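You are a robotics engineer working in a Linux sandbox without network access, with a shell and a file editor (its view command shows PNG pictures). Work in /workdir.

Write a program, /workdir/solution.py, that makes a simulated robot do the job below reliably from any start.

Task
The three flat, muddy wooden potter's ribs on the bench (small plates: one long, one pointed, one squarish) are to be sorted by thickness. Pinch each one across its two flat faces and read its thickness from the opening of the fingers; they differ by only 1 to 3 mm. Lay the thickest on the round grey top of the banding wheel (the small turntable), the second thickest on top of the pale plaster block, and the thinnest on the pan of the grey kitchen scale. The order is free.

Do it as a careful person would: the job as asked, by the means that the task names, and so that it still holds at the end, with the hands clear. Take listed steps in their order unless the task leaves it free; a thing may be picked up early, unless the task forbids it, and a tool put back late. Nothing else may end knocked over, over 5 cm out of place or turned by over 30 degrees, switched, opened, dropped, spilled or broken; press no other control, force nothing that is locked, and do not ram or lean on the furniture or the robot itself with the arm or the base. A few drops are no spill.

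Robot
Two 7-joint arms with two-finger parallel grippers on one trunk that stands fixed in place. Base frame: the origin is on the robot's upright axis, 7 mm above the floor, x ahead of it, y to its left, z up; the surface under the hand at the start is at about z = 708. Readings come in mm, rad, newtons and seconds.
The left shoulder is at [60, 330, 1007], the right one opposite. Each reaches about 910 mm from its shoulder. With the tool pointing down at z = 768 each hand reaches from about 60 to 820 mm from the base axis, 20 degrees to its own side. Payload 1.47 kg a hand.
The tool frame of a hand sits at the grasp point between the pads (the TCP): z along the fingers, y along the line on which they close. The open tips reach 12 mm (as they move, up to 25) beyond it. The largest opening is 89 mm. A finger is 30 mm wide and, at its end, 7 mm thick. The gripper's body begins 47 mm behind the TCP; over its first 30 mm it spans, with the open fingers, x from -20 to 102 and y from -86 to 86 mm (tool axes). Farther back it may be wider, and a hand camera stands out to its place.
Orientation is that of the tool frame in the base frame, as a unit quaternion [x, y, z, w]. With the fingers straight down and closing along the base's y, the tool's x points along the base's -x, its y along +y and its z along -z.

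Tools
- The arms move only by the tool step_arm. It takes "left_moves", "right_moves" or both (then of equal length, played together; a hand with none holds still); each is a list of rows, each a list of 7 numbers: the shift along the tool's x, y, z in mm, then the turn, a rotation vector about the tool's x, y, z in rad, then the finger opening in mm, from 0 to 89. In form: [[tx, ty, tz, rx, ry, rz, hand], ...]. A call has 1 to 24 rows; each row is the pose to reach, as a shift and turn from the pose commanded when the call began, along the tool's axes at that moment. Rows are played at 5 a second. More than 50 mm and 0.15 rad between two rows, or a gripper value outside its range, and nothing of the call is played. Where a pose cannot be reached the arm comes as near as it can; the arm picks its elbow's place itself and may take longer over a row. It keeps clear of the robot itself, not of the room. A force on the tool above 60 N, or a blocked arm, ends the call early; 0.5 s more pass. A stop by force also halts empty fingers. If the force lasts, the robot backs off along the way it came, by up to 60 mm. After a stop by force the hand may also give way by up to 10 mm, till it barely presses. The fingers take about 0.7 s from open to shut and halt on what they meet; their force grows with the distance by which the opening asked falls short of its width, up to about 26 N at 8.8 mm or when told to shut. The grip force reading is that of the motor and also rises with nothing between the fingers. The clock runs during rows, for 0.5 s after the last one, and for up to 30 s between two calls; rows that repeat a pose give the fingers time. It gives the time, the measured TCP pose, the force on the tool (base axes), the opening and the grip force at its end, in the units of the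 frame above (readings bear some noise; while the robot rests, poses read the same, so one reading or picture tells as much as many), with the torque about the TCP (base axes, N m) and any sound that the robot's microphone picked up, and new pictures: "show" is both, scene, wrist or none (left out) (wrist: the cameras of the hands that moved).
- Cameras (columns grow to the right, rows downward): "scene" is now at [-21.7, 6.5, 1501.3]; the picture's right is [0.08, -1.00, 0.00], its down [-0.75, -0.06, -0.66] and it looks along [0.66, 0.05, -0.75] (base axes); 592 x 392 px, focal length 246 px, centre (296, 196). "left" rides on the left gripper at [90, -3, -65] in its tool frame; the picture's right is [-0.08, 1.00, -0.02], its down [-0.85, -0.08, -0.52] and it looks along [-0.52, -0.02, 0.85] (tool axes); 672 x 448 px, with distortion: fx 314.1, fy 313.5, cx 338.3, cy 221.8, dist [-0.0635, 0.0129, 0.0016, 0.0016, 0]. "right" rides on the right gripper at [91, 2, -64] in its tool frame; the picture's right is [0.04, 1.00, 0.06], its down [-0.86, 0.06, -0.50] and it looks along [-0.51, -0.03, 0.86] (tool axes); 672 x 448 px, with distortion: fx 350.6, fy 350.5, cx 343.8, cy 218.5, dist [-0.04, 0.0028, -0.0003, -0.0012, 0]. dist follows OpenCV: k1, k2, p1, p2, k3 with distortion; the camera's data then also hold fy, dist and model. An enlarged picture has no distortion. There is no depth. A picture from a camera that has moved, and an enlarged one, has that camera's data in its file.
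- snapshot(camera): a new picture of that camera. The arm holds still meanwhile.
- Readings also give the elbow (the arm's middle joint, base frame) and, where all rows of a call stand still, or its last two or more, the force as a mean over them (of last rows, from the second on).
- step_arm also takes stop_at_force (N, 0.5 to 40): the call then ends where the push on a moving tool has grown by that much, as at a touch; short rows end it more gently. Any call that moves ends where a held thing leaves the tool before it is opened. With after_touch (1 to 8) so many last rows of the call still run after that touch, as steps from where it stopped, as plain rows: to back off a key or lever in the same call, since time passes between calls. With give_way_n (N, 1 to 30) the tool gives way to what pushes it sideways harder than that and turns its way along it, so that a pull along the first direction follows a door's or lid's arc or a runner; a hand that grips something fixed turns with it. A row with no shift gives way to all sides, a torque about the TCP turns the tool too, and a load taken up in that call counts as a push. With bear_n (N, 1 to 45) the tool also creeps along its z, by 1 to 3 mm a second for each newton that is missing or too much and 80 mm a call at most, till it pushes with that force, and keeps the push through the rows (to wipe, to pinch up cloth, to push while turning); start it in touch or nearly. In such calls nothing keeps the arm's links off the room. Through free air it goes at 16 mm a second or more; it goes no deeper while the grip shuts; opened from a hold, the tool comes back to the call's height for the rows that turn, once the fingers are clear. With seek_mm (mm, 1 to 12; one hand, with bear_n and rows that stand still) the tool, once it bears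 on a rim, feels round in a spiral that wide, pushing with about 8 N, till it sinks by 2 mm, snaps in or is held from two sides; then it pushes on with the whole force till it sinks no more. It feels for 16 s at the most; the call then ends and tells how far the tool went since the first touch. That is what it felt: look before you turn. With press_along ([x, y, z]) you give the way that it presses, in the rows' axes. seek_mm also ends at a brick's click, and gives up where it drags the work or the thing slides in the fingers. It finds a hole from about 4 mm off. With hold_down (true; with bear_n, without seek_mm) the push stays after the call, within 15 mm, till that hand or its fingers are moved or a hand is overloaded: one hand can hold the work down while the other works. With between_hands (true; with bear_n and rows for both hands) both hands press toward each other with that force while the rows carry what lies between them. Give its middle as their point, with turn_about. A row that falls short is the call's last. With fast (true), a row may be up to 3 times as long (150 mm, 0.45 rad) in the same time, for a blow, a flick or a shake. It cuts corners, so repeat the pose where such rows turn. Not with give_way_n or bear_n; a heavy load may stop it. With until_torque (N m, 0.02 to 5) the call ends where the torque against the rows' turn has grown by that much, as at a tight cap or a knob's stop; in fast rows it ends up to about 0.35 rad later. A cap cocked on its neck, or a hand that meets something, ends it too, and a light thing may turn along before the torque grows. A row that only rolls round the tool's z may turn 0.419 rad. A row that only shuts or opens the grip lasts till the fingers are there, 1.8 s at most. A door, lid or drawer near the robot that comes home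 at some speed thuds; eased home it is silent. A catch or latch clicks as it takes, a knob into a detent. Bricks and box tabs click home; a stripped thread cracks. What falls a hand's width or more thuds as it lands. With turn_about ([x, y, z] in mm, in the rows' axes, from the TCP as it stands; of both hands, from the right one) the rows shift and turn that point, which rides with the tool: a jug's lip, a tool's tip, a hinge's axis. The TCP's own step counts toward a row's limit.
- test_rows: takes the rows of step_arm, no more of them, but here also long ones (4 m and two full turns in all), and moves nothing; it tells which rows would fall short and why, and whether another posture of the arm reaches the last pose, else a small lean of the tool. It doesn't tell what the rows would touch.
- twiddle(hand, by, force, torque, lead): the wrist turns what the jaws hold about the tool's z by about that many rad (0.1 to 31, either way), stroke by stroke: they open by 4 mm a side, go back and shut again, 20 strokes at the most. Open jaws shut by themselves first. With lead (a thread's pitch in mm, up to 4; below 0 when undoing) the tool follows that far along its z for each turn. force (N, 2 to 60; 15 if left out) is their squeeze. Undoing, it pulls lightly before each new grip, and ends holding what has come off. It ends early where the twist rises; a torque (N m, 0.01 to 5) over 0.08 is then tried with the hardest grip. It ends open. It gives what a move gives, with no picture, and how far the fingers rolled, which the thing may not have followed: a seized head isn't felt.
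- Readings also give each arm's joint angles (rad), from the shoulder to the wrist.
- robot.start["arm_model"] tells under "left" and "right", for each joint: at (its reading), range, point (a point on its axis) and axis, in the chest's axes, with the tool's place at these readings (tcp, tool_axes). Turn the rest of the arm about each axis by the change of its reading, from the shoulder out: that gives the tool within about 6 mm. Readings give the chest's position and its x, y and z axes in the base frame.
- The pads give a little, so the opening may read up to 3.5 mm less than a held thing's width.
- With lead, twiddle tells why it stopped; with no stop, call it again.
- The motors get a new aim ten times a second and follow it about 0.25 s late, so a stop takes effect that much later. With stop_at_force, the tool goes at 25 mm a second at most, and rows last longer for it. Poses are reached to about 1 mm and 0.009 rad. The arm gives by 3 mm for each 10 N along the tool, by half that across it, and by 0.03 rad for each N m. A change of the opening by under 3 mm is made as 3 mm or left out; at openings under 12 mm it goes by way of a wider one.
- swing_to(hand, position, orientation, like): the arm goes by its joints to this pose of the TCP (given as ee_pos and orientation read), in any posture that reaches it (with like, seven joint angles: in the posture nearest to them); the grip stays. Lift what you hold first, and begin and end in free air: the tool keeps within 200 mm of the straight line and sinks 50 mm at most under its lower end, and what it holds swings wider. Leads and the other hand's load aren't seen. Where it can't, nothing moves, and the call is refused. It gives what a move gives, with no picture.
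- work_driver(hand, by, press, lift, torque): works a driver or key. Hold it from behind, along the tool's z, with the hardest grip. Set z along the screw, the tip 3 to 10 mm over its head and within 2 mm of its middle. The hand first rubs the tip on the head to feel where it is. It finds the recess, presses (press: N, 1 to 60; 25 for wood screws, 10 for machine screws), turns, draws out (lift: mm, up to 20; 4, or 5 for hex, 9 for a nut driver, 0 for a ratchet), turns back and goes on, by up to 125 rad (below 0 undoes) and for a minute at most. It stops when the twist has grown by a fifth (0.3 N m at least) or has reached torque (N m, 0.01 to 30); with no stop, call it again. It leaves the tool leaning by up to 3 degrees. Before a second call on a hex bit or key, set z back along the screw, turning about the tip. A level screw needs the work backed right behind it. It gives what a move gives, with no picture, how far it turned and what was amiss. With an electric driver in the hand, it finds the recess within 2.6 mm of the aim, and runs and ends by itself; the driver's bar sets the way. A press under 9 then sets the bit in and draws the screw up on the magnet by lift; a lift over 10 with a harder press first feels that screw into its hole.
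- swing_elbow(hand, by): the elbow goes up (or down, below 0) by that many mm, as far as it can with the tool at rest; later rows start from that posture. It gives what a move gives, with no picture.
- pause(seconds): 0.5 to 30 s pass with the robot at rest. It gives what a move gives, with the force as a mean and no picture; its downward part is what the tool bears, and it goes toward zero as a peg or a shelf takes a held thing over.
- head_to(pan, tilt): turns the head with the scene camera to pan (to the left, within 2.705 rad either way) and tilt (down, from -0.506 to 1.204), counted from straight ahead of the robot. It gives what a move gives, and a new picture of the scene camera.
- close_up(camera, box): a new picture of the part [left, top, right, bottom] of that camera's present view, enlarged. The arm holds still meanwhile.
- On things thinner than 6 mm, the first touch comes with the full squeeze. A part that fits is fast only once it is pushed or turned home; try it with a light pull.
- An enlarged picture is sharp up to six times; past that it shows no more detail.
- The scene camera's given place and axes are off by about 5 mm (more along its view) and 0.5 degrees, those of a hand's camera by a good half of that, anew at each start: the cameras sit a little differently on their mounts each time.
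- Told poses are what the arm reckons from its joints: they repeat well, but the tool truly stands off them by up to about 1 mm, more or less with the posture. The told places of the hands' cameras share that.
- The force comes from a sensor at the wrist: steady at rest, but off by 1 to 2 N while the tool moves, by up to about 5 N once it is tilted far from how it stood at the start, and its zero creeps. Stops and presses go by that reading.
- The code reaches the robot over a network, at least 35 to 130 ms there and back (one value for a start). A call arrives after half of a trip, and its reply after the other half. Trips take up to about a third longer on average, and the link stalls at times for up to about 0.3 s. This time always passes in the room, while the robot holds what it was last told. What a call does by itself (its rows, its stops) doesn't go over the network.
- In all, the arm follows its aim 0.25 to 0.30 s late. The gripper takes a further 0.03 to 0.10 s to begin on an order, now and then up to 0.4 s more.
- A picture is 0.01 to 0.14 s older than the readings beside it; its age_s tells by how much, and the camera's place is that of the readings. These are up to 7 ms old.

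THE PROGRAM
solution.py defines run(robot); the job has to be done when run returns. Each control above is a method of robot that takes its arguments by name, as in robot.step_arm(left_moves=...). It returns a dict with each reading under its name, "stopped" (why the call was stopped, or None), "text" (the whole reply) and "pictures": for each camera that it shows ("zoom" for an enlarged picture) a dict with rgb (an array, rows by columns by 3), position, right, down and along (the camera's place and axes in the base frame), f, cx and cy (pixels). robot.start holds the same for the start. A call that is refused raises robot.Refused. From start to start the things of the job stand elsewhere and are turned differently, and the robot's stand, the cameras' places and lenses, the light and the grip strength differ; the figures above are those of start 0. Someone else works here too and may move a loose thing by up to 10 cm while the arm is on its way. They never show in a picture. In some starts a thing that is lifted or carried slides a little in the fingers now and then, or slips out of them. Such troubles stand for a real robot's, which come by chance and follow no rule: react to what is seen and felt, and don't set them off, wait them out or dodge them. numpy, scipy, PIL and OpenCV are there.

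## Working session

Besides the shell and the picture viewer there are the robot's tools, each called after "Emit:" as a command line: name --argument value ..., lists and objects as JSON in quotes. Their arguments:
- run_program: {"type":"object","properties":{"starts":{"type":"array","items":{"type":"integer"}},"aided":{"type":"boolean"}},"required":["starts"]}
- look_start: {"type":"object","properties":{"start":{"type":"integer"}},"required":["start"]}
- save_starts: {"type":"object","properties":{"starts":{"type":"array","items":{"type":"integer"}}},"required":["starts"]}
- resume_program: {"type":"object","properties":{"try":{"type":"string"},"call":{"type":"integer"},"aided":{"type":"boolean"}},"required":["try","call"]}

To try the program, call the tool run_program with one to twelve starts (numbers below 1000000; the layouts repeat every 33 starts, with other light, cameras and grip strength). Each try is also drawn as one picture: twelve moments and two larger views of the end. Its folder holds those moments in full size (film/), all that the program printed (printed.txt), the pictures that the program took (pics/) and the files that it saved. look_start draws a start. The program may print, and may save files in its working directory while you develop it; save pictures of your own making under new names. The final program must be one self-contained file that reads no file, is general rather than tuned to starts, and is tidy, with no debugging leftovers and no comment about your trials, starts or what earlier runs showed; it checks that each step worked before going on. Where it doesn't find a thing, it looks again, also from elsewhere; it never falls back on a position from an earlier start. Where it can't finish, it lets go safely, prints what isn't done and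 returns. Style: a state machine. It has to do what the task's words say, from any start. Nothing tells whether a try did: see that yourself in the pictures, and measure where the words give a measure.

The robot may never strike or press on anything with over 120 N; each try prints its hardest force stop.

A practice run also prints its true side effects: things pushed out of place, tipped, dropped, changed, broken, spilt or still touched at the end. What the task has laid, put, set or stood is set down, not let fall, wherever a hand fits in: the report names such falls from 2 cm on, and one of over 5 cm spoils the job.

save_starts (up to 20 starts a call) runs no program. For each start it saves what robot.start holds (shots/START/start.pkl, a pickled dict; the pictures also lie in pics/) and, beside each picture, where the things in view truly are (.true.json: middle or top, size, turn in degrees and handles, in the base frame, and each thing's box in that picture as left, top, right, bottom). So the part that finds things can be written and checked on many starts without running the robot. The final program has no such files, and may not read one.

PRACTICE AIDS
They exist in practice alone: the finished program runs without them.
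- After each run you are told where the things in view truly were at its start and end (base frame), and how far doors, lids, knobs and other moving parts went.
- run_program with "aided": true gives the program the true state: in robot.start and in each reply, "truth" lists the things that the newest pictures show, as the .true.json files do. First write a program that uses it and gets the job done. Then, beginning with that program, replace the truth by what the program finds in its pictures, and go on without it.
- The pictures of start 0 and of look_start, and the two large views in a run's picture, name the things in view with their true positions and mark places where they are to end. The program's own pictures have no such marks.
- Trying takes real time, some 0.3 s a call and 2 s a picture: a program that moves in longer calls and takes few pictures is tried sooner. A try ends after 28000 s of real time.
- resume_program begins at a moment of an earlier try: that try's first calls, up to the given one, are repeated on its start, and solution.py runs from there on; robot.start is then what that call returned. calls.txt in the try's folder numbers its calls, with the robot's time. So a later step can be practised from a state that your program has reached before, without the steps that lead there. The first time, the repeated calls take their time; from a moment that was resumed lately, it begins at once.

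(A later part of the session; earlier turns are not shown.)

View /workdir/dev/sc0.png

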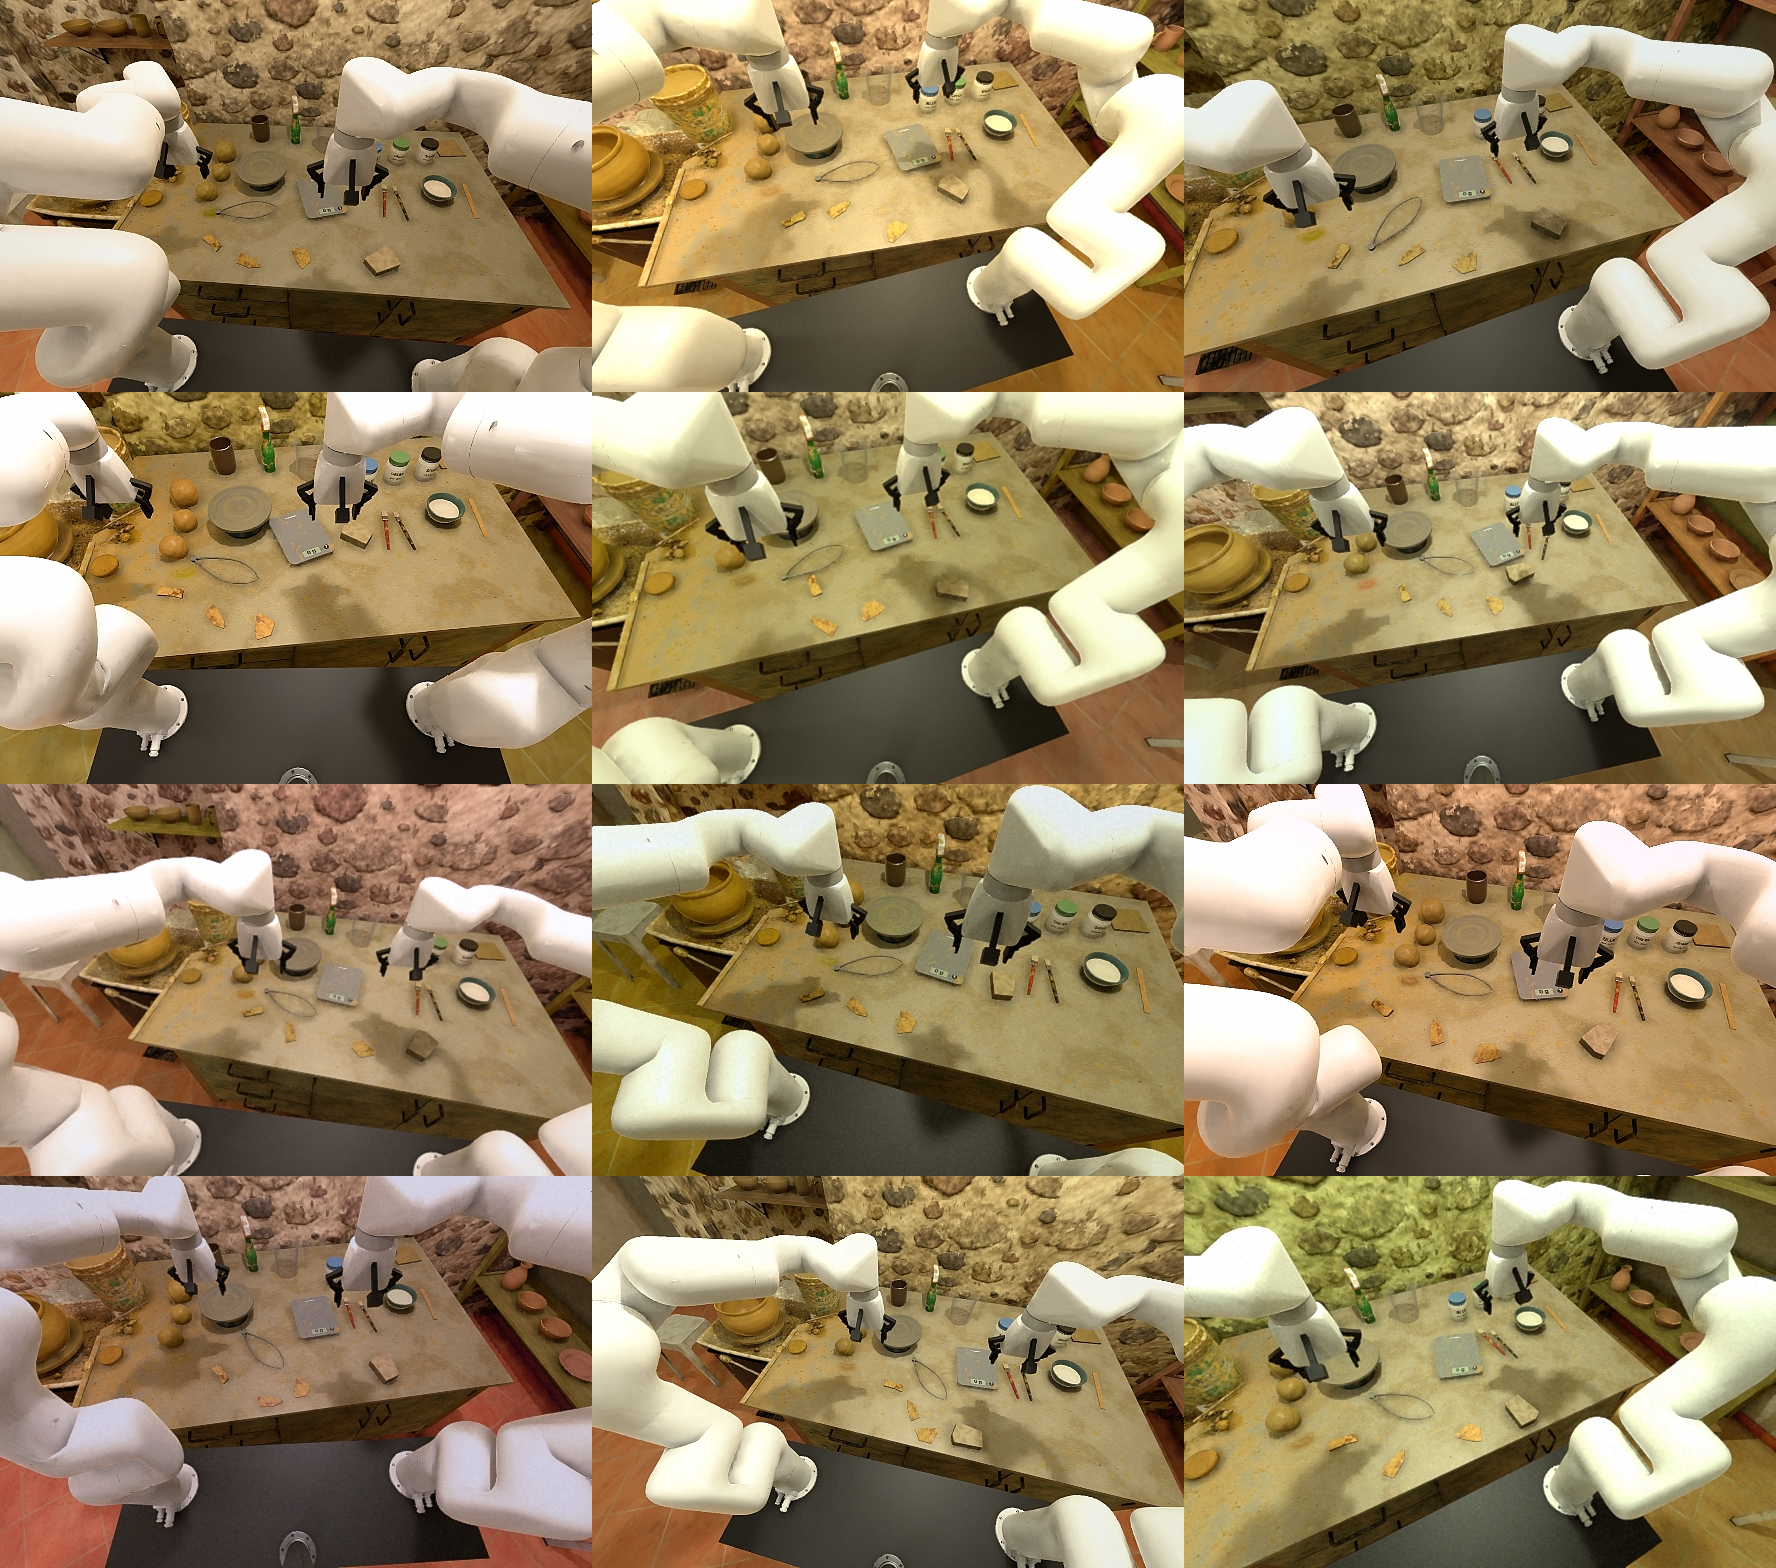

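```bash
cd /workdir; python3 -c "
from PIL import Image
W=Image.new('RGB',(672*3,448*3))
for i,(s,c) in enumerate([(1,'left'),(1,'right'),(2,'left'),(3,'right'),(4,'left'),(10,'right'),(20,'left'),(21,'right'),(30,'left')]):
    W.paste(Image.open(f'shots/{s}/pics/000_{c}.png'),(672*(i%3),448*(i//3)))
W.save(f'dev/w0.png')
"
```

```text
(no output)
```

View /workdir/dev/w0.png

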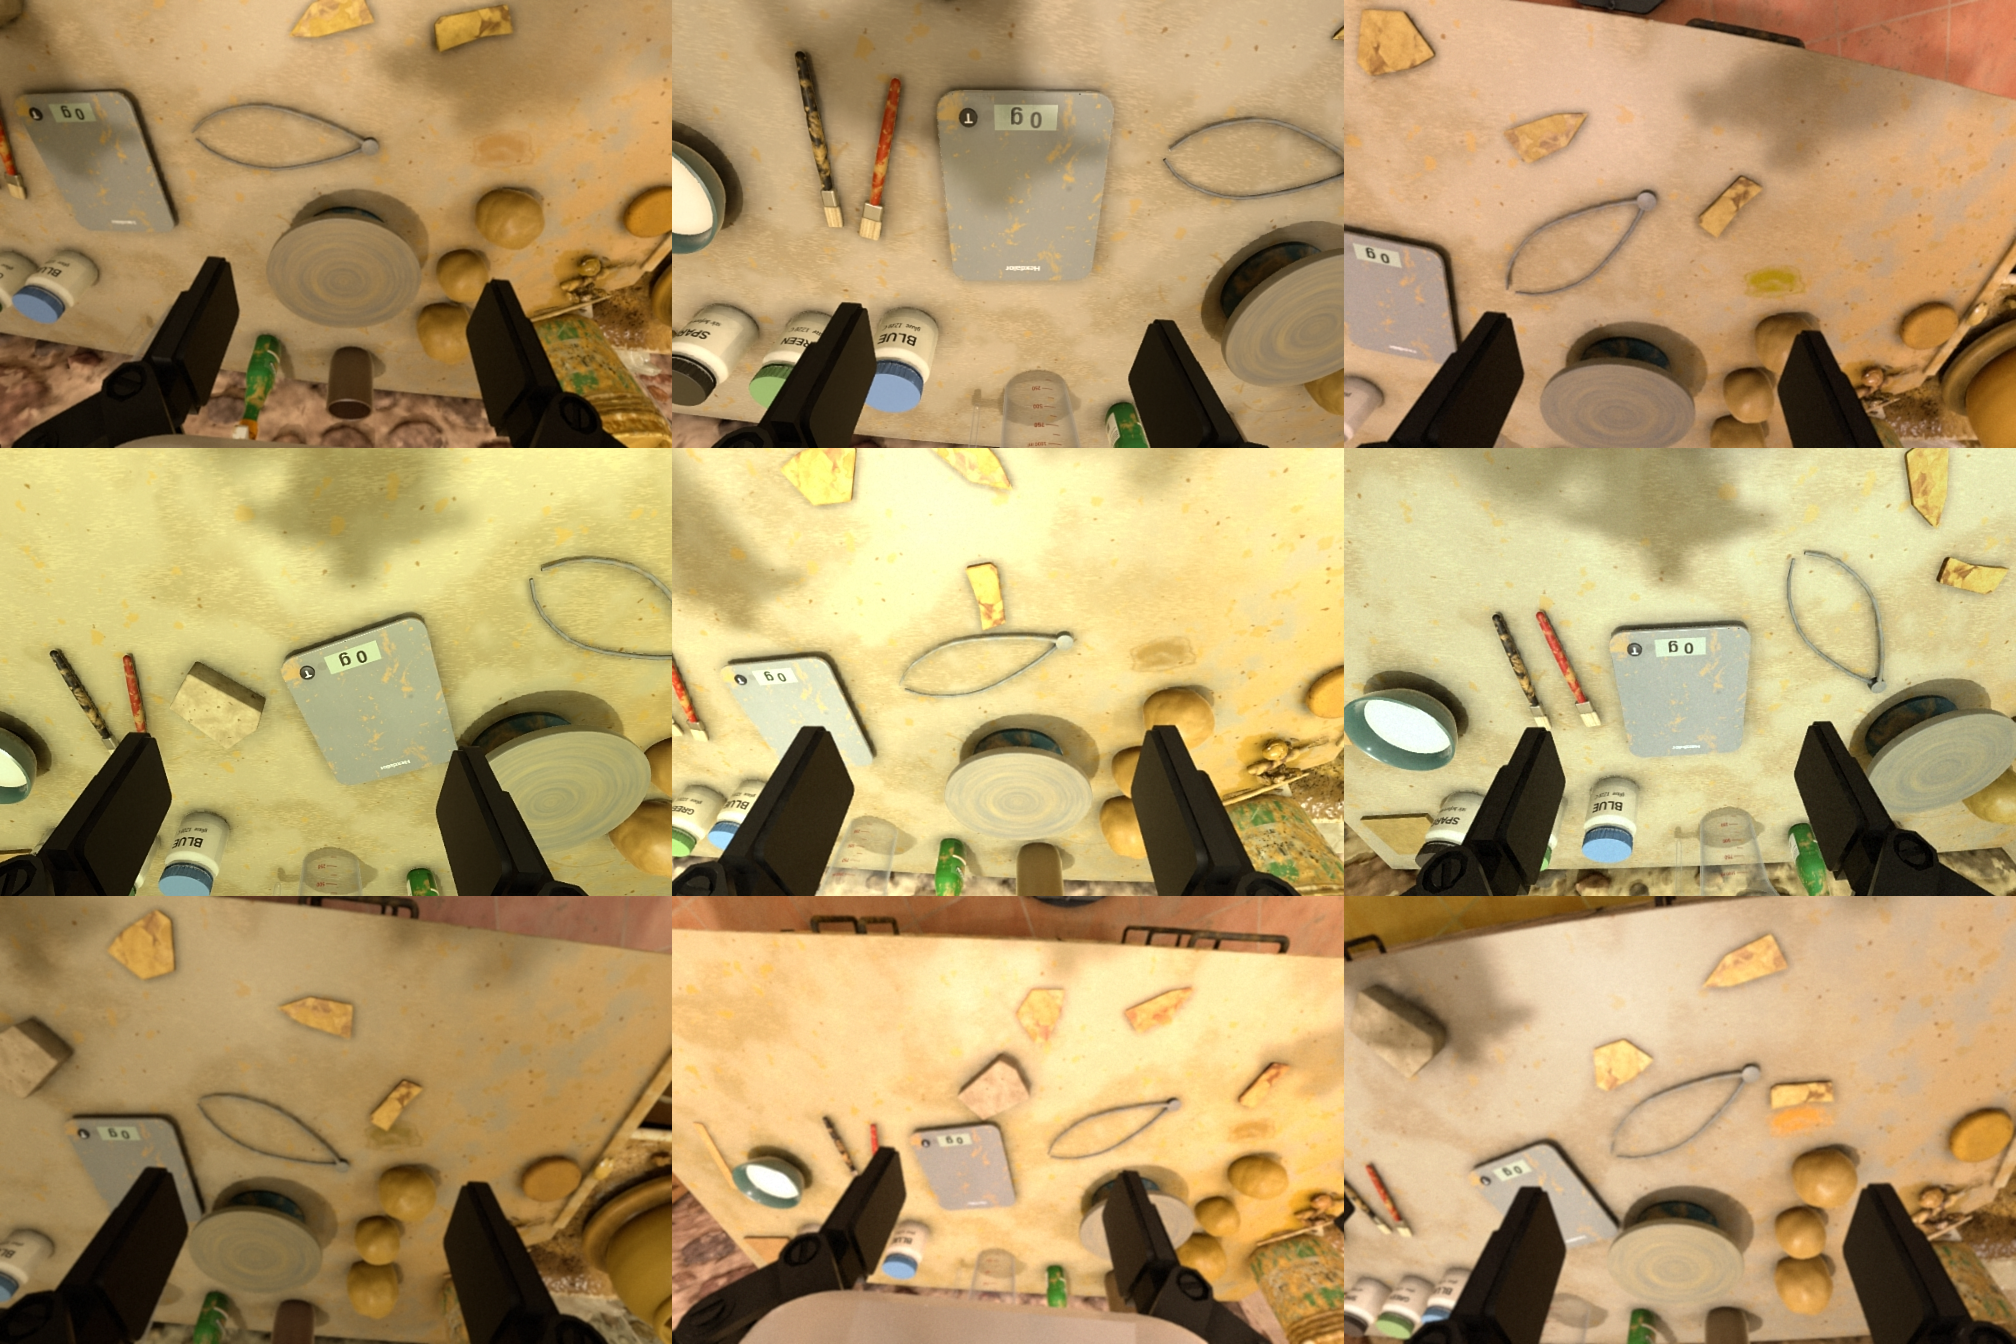

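```bash
cd /workdir; cat > dev/base.py <<'E'
import numpy as np, pickle, cv2
from scipy.spatial.transform import Rotation as Rot
def down(yaw=0.0, tilt=0.0):
    return Rot.from_euler('z',yaw).as_matrix()@np.diag([-1.,1,-1])@Rot.from_euler('y',-tilt).as_matrix()
class R:
    def __init__(s,robot):
        s.r=robot; s.last=robot.start; s.op={'left':89,'right':89}
    def pose(s,h):
        return np.array(s.last[h+'_ee_pos'],float),Rot.from_quat(s.last[h+'_orientation']).as_matrix()
    def rows(s,h,p,M,op,step=40,hold=0,n=None):
        p0,M0=s.pose(h)
        if M is None: M=M0
        d=M0.T@(np.array(p)-p0); w=Rot.from_matrix(M0.T@M).as_rotvec()
        n=n or max(1,int(np.ceil(max(np.linalg.norm(d)/step,np.linalg.norm(w)/0.14))))
        rows=[[*(d*k/n),*(w*k/n),op] for k in range(1,n+1)]
        return [[float(x) for x in r] for r in rows+[rows[-1]]*hold]
    def move(s,h,p,M=None,op=None,step=40,hold=0,**k):
        if op is not None: s.op[h]=op
        while True:
            rows=s.rows(h,p,M,s.op[h],step,hold)
            s.last=s.r.step_arm(**{h+'_moves':rows[:24]},**k)
            if len(rows)<=24 or s.last['stopped']: return s.last
def truth(rep):
    return {t['name']+('_top' if 'top' in t else ''):t for t in rep['truth']} if isinstance(rep['truth'],list) else rep['truth']
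E
cat dev/base.py > solution.py; cat >> solution.py <<'E'
def run(robot):
    r=R(robot); print(type(robot.start['truth']), str(robot.start['truth'])[:300])
    T=truth(robot.start); S={}
    print(robot.test_rows(left_moves=[[-500,0,200,0,0,0,89]]))
    rep=r.move('right',[350,-400,1000],down()); print(rep['text']); print(rep.keys())
    for n in ['long','pointed','square']:
        t=T[n+' wooden rib']; c=np.array(t['centre'])
        M=down(0,-0.54); p=c+[0,0,220]-M@np.array([90,0,-65])
        rep=r.move('left',p,M,show='wrist'); print(n,p,rep['left_ee_pos'],rep['stopped'],rep['left_joint angles'])
        S[n]=rep['pictures']['left']
        z=robot.close_up(camera='left',box=[338-120,222-80,338+120,222+80]); S[n+'z']=z['pictures']['zoom']
    print(z['text'],z.keys(),{k:v for k,v in z['pictures']['zoom'].items() if k!='rgb'})
    for op in [89,80,70,60,50,40,30,15,0]:
        rep=r.move('left',[480,130,745],down(),op=op,hold=3)
        a=rep['left_ee_pos'];f0=rep['left_force']
        rep=r.move('left',[480,130,710],down(),step=2,stop_at_force=3)
        print(op,a,f0,rep['left_opening'],rep['left_ee_pos'],rep['left_force'],rep['stopped'],rep['t'])
        if op==89: print(rep['text'])
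        rep=r.last=robot.pause(seconds=0.5); print('   ',rep['left_ee_pos'],rep['left_force'])
        for k in range(3):
            rep=r.last=robot.step_arm(left_moves=[[0,0,-0.7,0,0,0,op]]*3); print('   ',rep['left_ee_pos'],rep['left_force'],rep['left_opening'],rep['left_grip_force'])
    r.move('left',[480,130,850],down(),op=40,show='both')
    r.move('left',[300,560,1000],down(),op=89)
    r.move('right',[300,-560,1000],down(),op=89)
    rep=robot.head_to(pan=0,tilt=0.95); S['scene']=rep['pictures']['scene']
    S['z']=robot.close_up(camera='scene',box=[148,98,444,294])['pictures']['zoom']
    pickle.dump(S,open('probe.pkl','wb'))
E
```

```text
(no output)
```

Emit:
run_program --starts '[0]' --aided true

```text
start 0: the program ran to its end; ended at 97 s after 67 calls; force stops 0; side effects: none; picture: runs/003_start0/film.png
truly, at the start (base frame, mm): long wooden rib middle [430.0, 351.0, 712.0], turned -147.0 degrees; banding wheel top [773.0, 221.0, 789.0], turned -73.0 degrees; pointed wooden rib middle [367.0, 208.0, 711.0], turned 128.0 degrees; plaster block middle [401.0, -246.0, 725.0], turned -170.0 degrees; square wooden rib middle [406.0, 21.0, 710.0], turned 43.0 degrees; kitchen scale pan top [701.0, -34.0, 726.0], turned -73.0 degrees; calliper leg middle [563.0, 271.0, 716.0], turned to 0.0 degrees (shut 0.0, open 70.0); lid callipers middle [607.0, 262.0, 711.0], turned -80.0 degrees; middle-sized clay ball middle [658.0, 440.0, 739.0]; banding wheel top middle [773.0, 221.0, 780.0], turned to -0.0 degrees (shut 0.0, open 360.0); kitchen scale tare button middle [618.0, -117.0, 727.0], slid to -0.0 (shut 0.0, open 2.0); small clay ball middle [776.0, 416.0, 736.0]; banding wheel middle [773.0, 221.0, 733.0], turned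 -73.0 degrees
truly, at the end (base frame, mm): long wooden rib middle [430.0, 351.0, 712.0], turned -147.0 degrees; banding wheel top [773.0, 221.0, 789.0], turned -73.0 degrees; pointed wooden rib middle [367.0, 208.0, 711.0], turned 128.0 degrees; plaster block middle [401.0, -246.0, 725.0], turned -170.0 degrees; square wooden rib middle [406.0, 21.0, 710.0], turned 43.0 degrees; kitchen scale pan top [701.0, -34.0, 726.0], turned -73.0 degrees; muddy round sponge middle [612.0, 667.0, 719.0]
truly, parts that move: calliper leg turns from 0 (shut) to 70 (open) degrees: 0 at the start, 0 to 0 on the way, 0 at the end; banding wheel top turns from 0 (shut) to 360 (open) degrees: -0 at the start, -0 to -0 on the way, -0 at the end; kitchen scale tare button slides from 0 (shut) to 2 (open) mm: -0 at the start, -0 to -0 on the way, -0 at the end; top bench drawer slides from 0 (shut) to 360 (open) mm: 0 at the start, 0 to 0 on the way, 0 at the end; middle bench drawer slides from 0 (shut) to 360 (open) mm: 0 at the start, 0 to 0 on the way, 0 at the end
ies on the row's line, as far along as the tool got 42.5
    [479.9, 130.2, 729.1] [0.1, 0.2, 0.3]
    [480.0, 130.2, 730.0] [0.1, 0.4, 0.1] 60.0 0.0
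    [480.0, 130.2, 730.0] [-0.2, 0.4, -0.1] 60.0 0.1
    [480.1, 130.2, 731.2] [-0.1, 0.3, -0.1] 60.0 0.0
50 [479.6, 129.7, 744.8] [0.0, 0.2, 0.2] 49.9 [480.0, 130.3, 730.6] [-0.1, 0.0, 0.3] stopped in row 9 (left hand): the force on the tool changed by as much as was asked; the commanded pose now lies on the row's line, as far along as the tool got 51.0
    [480.1, 130.2, 730.6] [-0.1, 0.1, 0.2]
    [480.1, 130.2, 730.6] [0.0, 0.4, 0.3] 49.9 0.0
    [480.4, 130.1, 731.8] [-0.1, 0.3, -0.1] 49.9 0.0
    [480.2, 130.2, 732.7] [0.0, 0.5, -0.2] 49.9 0.0
40 [479.5, 130.3, 744.5] [0.1, 0.4, -0.1] 40.0 [479.6, 130.0, 732.1] [-0.1, 0.2, 0.4] stopped in row 9 (left hand): the force on the tool changed by as much as was asked; the commanded pose now lies on the row's line, as far along as the tool got 59.6
    [479.6, 129.9, 732.1] [0.0, 0.1, 0.2]
    [479.7, 129.9, 732.8] [-0.2, 0.3, 0.2] 40.0 0.1
    [479.7, 129.9, 732.7] [-0.3, 0.3, 0.3] 40.0 0.1
    [479.7, 130.2, 734.0] [0.1, 0.3, 0.0] 40.0 0.1
30 [480.2, 129.5, 745.2] [-0.4, 0.4, 0.0] 29.9 [480.0, 129.4, 732.7] [-0.1, 0.5, 0.6] stopped in row 8 (left hand): the force on the tool changed by as much as was asked; the commanded pose now lies on the row's line, as far along as the tool got 68.0
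    [480.0, 129.4, 732.7] [0.0, 0.2, 0.7]
    [479.7, 129.7, 733.8] [0.2, 0.0, 0.4] 29.9 0.1
    [479.8, 129.7, 733.8] [0.1, 0.2, 0.2] 29.9 0.1
    [479.6, 129.5, 734.7] [0.0, 0.3, 0.1] 29.9 0.0
15 [480.4, 130.5, 745.1] [0.2, -0.1, -0.1] 14.7 [480.0, 130.3, 733.0] [0.0, 0.2, 0.5] stopped in row 8 (left hand): the force on the tool changed by as much as was asked; the commanded pose now lies on the row's line, as far along as the tool got 76.5
    [480.1, 130.2, 733.0] [-0.1, 0.1, 0.6]
    [480.1, 130.3, 733.0] [-0.1, 0.3, 0.2] 14.7 0.1
    [480.2, 130.3, 734.1] [-0.1, 0.1, 0.2] 14.7 0.1
    [480.2, 130.1, 735.0] [0.2, 0.1, 0.0] 14.7 0.0
0 [480.0, 130.3, 744.6] [-0.1, 0.2, -0.1] 0.0 [479.9, 130.1, 732.2] [-0.1, 0.5, 0.6] stopped in row 9 (left hand): the force on the tool changed by as much as was asked; the commanded pose now lies on the row's line, as far along as the tool got 85.0
    [479.8, 130.1, 732.2] [0.1, 0.3, 0.4]
    [479.8, 130.1, 733.1] [0.1, 0.3, 0.0] 0.0 21.0
    [479.8, 130.1, 733.1] [0.2, 0.2, 0.0] 0.0 20.7
    [479.8, 130.2, 734.0] [0.1, -0.1, -0.1] 0.0 20.7
```

```bash
cd /workdir; ls runs/003_start0 runs/003_start0/pics; head -c 6500 runs/003_start0/printed.txt; head -20 runs/003_start0/calls.txt | cut -c1-200; python3 -c "
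import pickle,numpy as np
from PIL import Image
S=pickle.load(open('runs/003_start0/probe.pkl','rb'))
W=Image.new('RGB',(672*3,448*2))
for i,n in enumerate(['long','pointed','square']):
    W.paste(Image.fromarray(S[n]['rgb']),(672*i,0)); W.paste(Image.fromarray(S[n+'z']['rgb']),(672*i,448))
W.save('dev/a.png'); print({k:v['rgb'].shape for k,v in S.items()})
"
```

```text
runs/003_start0:
calls.txt
film
film.png
pics
printed.txt
probe.pkl
solution.py

runs/003_start0/pics:
000_left.json
000_left.png
000_right.json
000_right.png
000_scene.json
000_scene.png
003_left.json
003_left.png
004_zoom.json
004_zoom.png
005_left.json
005_left.png
007_zoom.json
007_zoom.png
008_left.json
008_left.png
009_zoom.json
009_zoom.png
078_left.json
078_left.png
078_scene.json
078_scene.png
082_scene.json
082_scene.png
083_zoom.json
083_zoom.png
<class 'list'> [{'name': 'long wooden rib', 'centre': [430.0, 351.0, 712.0], 'size': [85.0, 55.0, 8.0], 'yaw': -147.0, 'tilt': 0, 'foot_top_z': [708.0, 716.0]}, {'name': 'banding wheel', 'top': [773.0, 221.0, 789.0], 'size': [150.0, 150.0], 'yaw': -73.0}, {'name': 'pointed wooden rib', 'centre': [367.0, 208.0, 711
{'stopped': None, 'text': 'left hand would fall short: row 1 (row 1: joint 1 at its end (1 is at the shoulder); short by 218.0 mm and 0.0 rad; no clear posture reaches the last pose from here)', 'left hand would fall short': 'row 1 (row 1: joint 1 at its end (1 is at the shoulder); short by 218.0 mm and 0.0 rad; no clear posture reaches the last pose from here)', 'truth': [{'name': 'long wooden rib', 'centre': [430.0, 351.0, 712.0], 'size': [85.0, 55.0, 8.0], 'yaw': -147.0, 'tilt': 0, 'foot_top_z': [708.0, 716.0]}, {'name': 'banding wheel', 'top': [773.0, 221.0, 789.0], 'size': [150.0, 150.0], 'yaw': -73.0}, {'name': 'pointed wooden rib',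 'centre': [367.0, 208.0, 711.0], 'size': [64.0, 85.0, 6.0], 'yaw': 128.0, 'tilt': 0, 'foot_top_z': [708.0, 714.0]}, {'name': 'plaster block', 'centre': [401.0, -246.0, 725.0], 'size': [94.0, 113.0, 34.0], 'yaw': -170.0, 'tilt': 0, 'foot_top_z': [708.0, 742.0]}, {'name': 'square wooden rib', 'centre': [406.0, 21.0, 710.0], 'size': [81.0, 63.0, 5.0], 'yaw': 43.0, 'tilt': 0, 'foot_top_z': [708.0, 713.0]}, {'name': 'kitchen scale pan', 'top': [701.0, -34.0, 726.0], 'size': [146.0, 140.0], 'yaw': -73.0}, {'name': 'calliper leg', 'centre': [563.0, 271.0, 716.0], 'moves': 'turns', 'axis': [0.0, 0.0, -1.0], 'pivot': [569.0, 370.0, 707.0], 'now': 0.0, 'shut_open': [0.0, 70.0]}, {'name': 'lid callipers', 'centre': [607.0, 262.0, 711.0], 'size': [248.0, 59.0, 6.0], 'yaw': -80.0, 'tilt': 0, 'foot_top_z': [707.0, 714.0]}, {'name': 'middle-sized clay ball', 'centre': [658.0, 440.0, 739.0], 'corners': [[687.0, 407.0, 721.0], [684.0, 471.0, 744.0], [624.0, 471.0, 743.0], [640.0, 400.0, 713.0]], 'top_z': 779.0}, {'name': 'banding wheel top', 'centre': [773.0, 221.0, 780.0], 'handles': [[669.0, 190.0, 782.0]], 'moves': 'turns', 'axis': [0.0, 0.0, 1.0], 'pivot': [773.0, 221.0, 767.0], 'now': -0.0, 'shut_open': [0.0, 360.0]}, {'name': 'kitchen scale tare button', 'centre': [618.0, -117.0, 727.0], 'handles': [[618.0, -117.0, 728.0]], 'moves': 'slides', 'axis': [0.0, 0.0, -1.0], 'now': -0.0, 'shut_open': [0.0, 2.0]}, {'name': 'small clay ball', 'centre': [776.0, 416.0, 736.0], 'corners': [[812.0, 398.0, 731.0], [785.0, 455.0, 730.0], [740.0, 434.0, 730.0], [767.0, 376.0, 730.0]], 'top_z': 774.0}, {'name': 'banding wheel', 'centre': [773.0, 221.0, 733.0], 'size': [150.0, 150.0, 50.0], 'yaw': -73.0, 'tilt': 0, 'foot_top_z': [708.0, 758.0]}], 'pictures': {}}
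t: 2.5
left_ee_pos: [469.9, 348.6, 1023.8]
left_orientation: [-0.001, 1.0, -0.001, 0.0]
left_force: [-0.1, 0.1, 0.3]
left_moment: [-0.01, -0.01, 0.0]
left_opening: 88.8
left_grip_force: 0.1
left_joint angles: [-1.272, -0.503, 1.014, 2.096, 0.435, 1.351, 2.723]
left_elbow: [68.1, 205.0, 1277.2]
right_ee_pos: [349.8, -400.5, 999.3]
right_orientation: [-0.001, 1.0, 0.003, 0.0]
right_force: [0.2, 0.2, 0.0]
right_moment: [-0.03, 0.05, 0.0]
right_opening: 88.8
right_grip_force: 0.1
right_joint angles: [0.592, -0.806, -0.634, 2.473, -0.445, 1.384, -2.934]
right_elbow: [-74.0, -457.1, 1240.1]
right joints allow a turn about the tool's z of: [6.283, -1.047]
chest position: [0.0, -0.1, 1007.1]
chest axes: [[1.0, 0.0, 0.0], [0.0, 1.0, 0.0], [0.0, 0.0, 1.0]]
head pan, tilt: [0.08, 0.848]
dict_keys(['stopped', 'text', 't', 'left_ee_pos', 'left_orientation', 'left_force', 'left_moment', 'left_opening', 'left_grip_force', 'left_joint angles', 'left_elbow', 'right_ee_pos', 'right_orientation', 'right_force', 'right_moment', 'right_opening', 'right_grip_force', 'right_joint angles', 'right_elbow', "right joints allow a turn about the tool's z of", 'chest position', 'chest axes', 'head pan, tilt', 'truth', 'pictures'])
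long [473.77494187 351.         829.97669646] [474.6, 350.7, 830.6] None [-2.299, -0.747, 2.077, 1.84, 0.496, 1.513, 2.683]
pointed [410.77494187 208.         828.97669646] [410.3, 208.7, 828.8] None [-1.81, -0.688, 1.925, 2.049, 0.639, 1.504, 2.892]
square [449.77494187  21.         827.97669646] [449.4, 21.2, 826.6] None [-1.756, -1.278, 1.689, 1.496, 1.225, 2.016, 3.06]
2.75 times; it has an f, cx and cy of its own dict_keys(['stopped', 'text', '2.75 times; it has an f, cx and cy of its own', 'truth', 'pictures']) {'position': array([406.4,  17.3, 929.2]), 'right': array([ 0.0814,  0.9965, -0.0211]), 'down': array([ 0.9966, -0.0811,  0.0144]), 'along': array([ 0.0126, -0.0222, -0.9996]), 'f': 865.1, 'cx': 337.5, 'cy': 223.9, 'age_s': 0.036}
89 [480.1, 129.0, 745.5] [0.1, 0.2, -0.1] 88.8 [480.5, 129.6, 719.9] [-0.3, -0.1, 0.6] stopped in row 15 (left hand): the force on the tool changed by as much as was asked; the commanded pose now lies on the row's line, as far along as the tool got 15.3
t: 15.3
left_ee_pos: [480.5, 129.6, 719.9]
left_orientation: [-0.001, 1.0, -0.002, -0.001]
left_force: [-0.3, -0.1, 0.6]
left_moment: [0.03, -0.03, 0.02]
left_opening: 88.8
left_grip_force: 0.0
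left_joint angles: [-1.433, -1.487, 1.714, 2.133, 1.578, 1.407, 2.724]
left_elbow: [71.1, 32.9, 1024.0]
right_ee_pos: [350.1, -400.2, 999.8]
right_orientation: [0.0, 1.0, 0.001, 0.001]
right_force: [-0.1, 0.0, -0.1]
right_moment: [0.0, 0.0, 0.0]
right_opening: 88.8
right_grip_force: 0.0
right_joint angles: [0.592, -0.803, -0.63, 2.473, -0.445, 1.384, -2.932]
right_elbow: [-73.0, -456.9, 1241.0]
left joints allow a turn about the tool's z of: [5.76, -0.175]
chest position: [0.0, -0.1, 1007.1]
chest axes: [[1.0, 0.0, 0.0], [0.0, 1.0, 0.0], [0.0, 0.0, 1.0]]
head pan, tilt: [0.08, 0.848]
stopped in row 15 (left hand): the force on the tool changed by as much as was asked; the commanded pose now lies on the row's line, as far along as the tool got
    [480.5, 129.6, 720.0] [-0.2, 0.1, 0.5]
    [480.4, 129.8, 720.9] [0.1, 0.2, -0.1] 88.8 0.0
    [480.5, 129.8, 720.9] [0.1, 0.2, 0.3] 88.8 0.0
    [480.5, 129.6, 722.2] [-0.2, 0.2, 0.0] 88.8 0.0
80 [479.8, 129.5, 744.7] [0.1, 0.1, 0.0] 80.0 [480.0, 130.0, 723.6] [-0.1, 0.4, 0.4] stopped in row 13 (left hand): the force on the tool changed by as much as was asked; the commanded pose now lies on the row's line, as far along as the tool got 24.7
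    [480.0, 130.0, 723.7] [-0.1, 0.2, 0.6]
    [479.6, 129.7, 724.8] [0.0, 0.0, 0.0] 80.0 0.0
    [479.6, 129.8, 724.8] [0.1, -0.1, 0.0] 80.0 0.0
 1 0.1 s test_rows
2 2.5 s step_arm
3 4.9 s step_arm
4 5.0 s close_up
5 6.4 s step_arm
6 6.5 s close_up
7 8.9 s step_arm
8 9.0 s close_up
9 11.8 s step_arm
10 15.3 s step_arm
11 16.4 s pause
12 17.6 s step_arm
13 18.9 s step_arm
14 20.1 s step_arm
15 21.5 s step_arm
16 24.7 s step_arm
17 25.7 s pause
18 26.9 s step_arm
19 28.2 s step_arm
20 29.4 s step_arm
{'long': (448, 672, 3), 'longz': (448, 672, 3), 'pointed': (448, 672, 3), 'pointedz': (448, 672, 3), 'square': (448, 672, 3), 'squarez': (448, 672, 3), 'scene': (392, 592, 3), 'z': (392, 592, 3)}
```

View /workdir/dev/a.png

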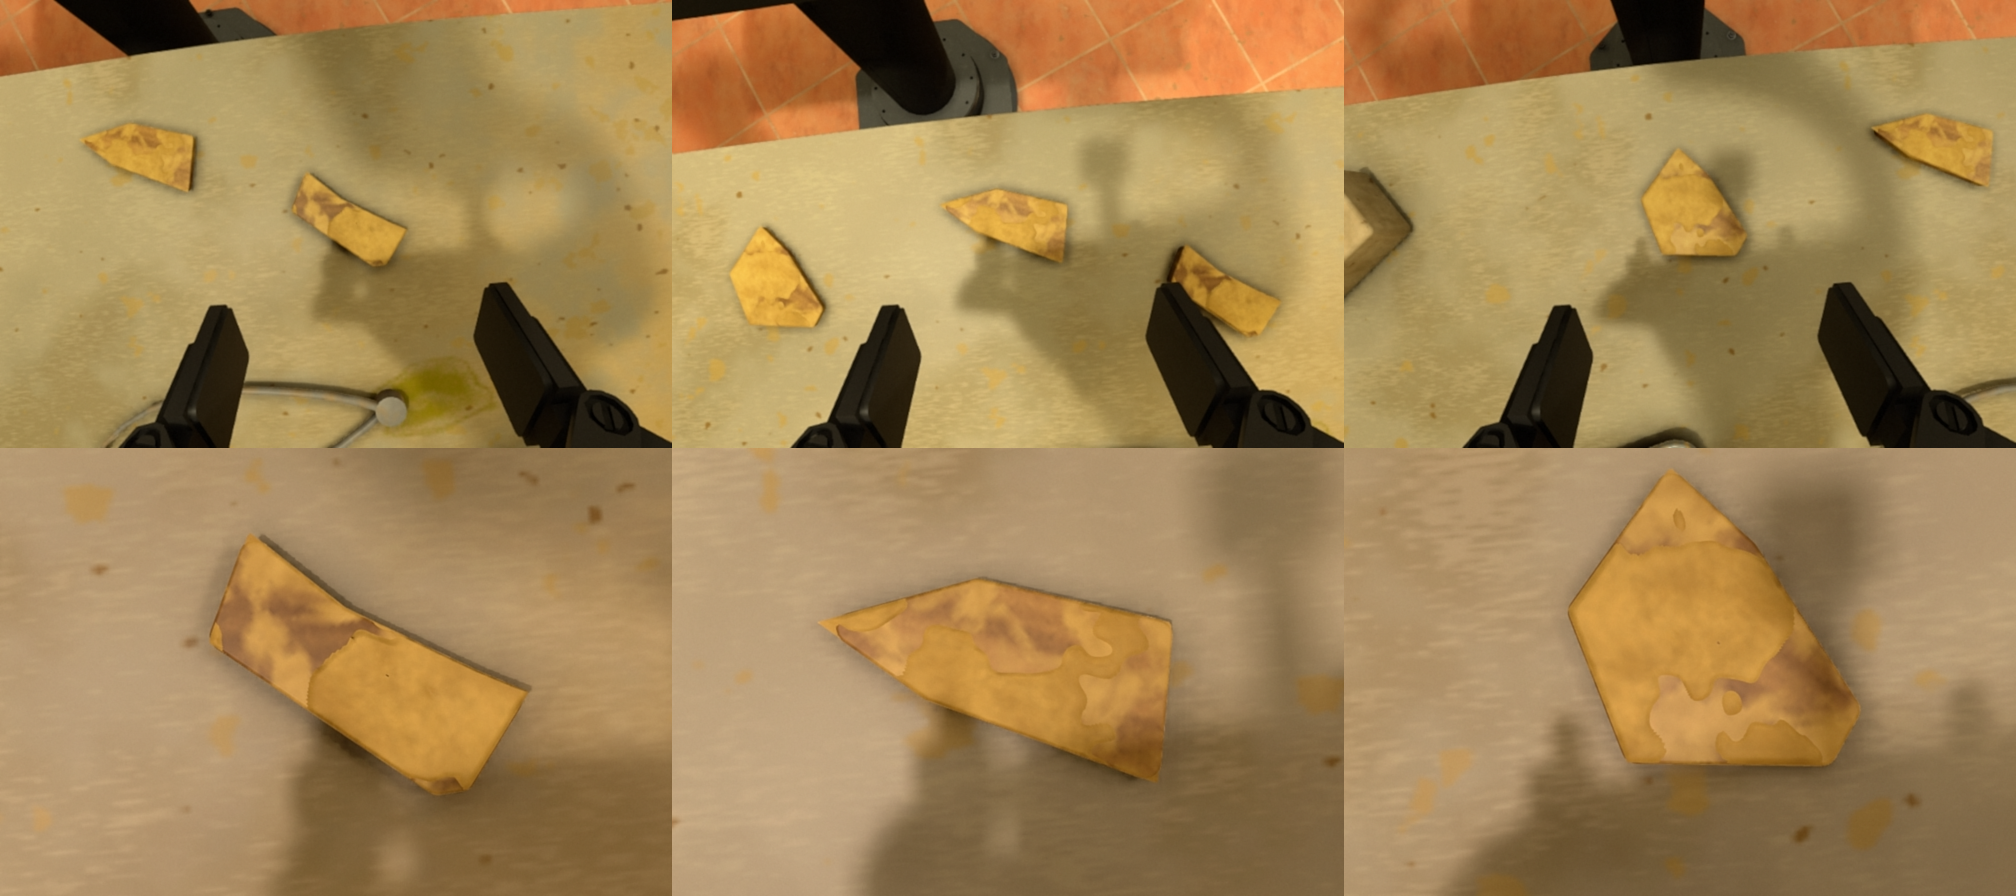

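```bash
cd /workdir; grep -E "^[0-9]+ \[" runs/003_start0/printed.txt | cut -c1-100; python3 -c "
from PIL import Image
W=Image.new('RGB',(672*2+592,448))
for i,n in enumerate(['078_left','082_scene','083_zoom']):
    W.paste(Image.open(f'runs/003_start0/pics/{n}.png'),(672*i,0))
W.save('dev/a.png')
"
```

```text
89 [480.1, 129.0, 745.5] [0.1, 0.2, -0.1] 88.8 [480.5, 129.6, 719.9] [-0.3, -0.1, 0.6] stopped in ro
80 [479.8, 129.5, 744.7] [0.1, 0.1, 0.0] 80.0 [480.0, 130.0, 723.6] [-0.1, 0.4, 0.4] stopped in row 
70 [479.9, 130.4, 745.1] [-0.1, 0.4, 0.2] 69.9 [480.3, 130.4, 726.4] [-0.1, 0.0, 0.3] stopped in row
60 [480.5, 129.3, 744.9] [0.0, 0.3, 0.0] 60.0 [479.9, 130.4, 729.0] [0.0, 0.3, 0.1] stopped in row 1
50 [479.6, 129.7, 744.8] [0.0, 0.2, 0.2] 49.9 [480.0, 130.3, 730.6] [-0.1, 0.0, 0.3] stopped in row 
40 [479.5, 130.3, 744.5] [0.1, 0.4, -0.1] 40.0 [479.6, 130.0, 732.1] [-0.1, 0.2, 0.4] stopped in row
30 [480.2, 129.5, 745.2] [-0.4, 0.4, 0.0] 29.9 [480.0, 129.4, 732.7] [-0.1, 0.5, 0.6] stopped in row
15 [480.4, 130.5, 745.1] [0.2, -0.1, -0.1] 14.7 [480.0, 130.3, 733.0] [0.0, 0.2, 0.5] stopped in row
0 [480.0, 130.3, 744.6] [-0.1, 0.2, -0.1] 0.0 [479.9, 130.1, 732.2] [-0.1, 0.5, 0.6] stopped in row 
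```

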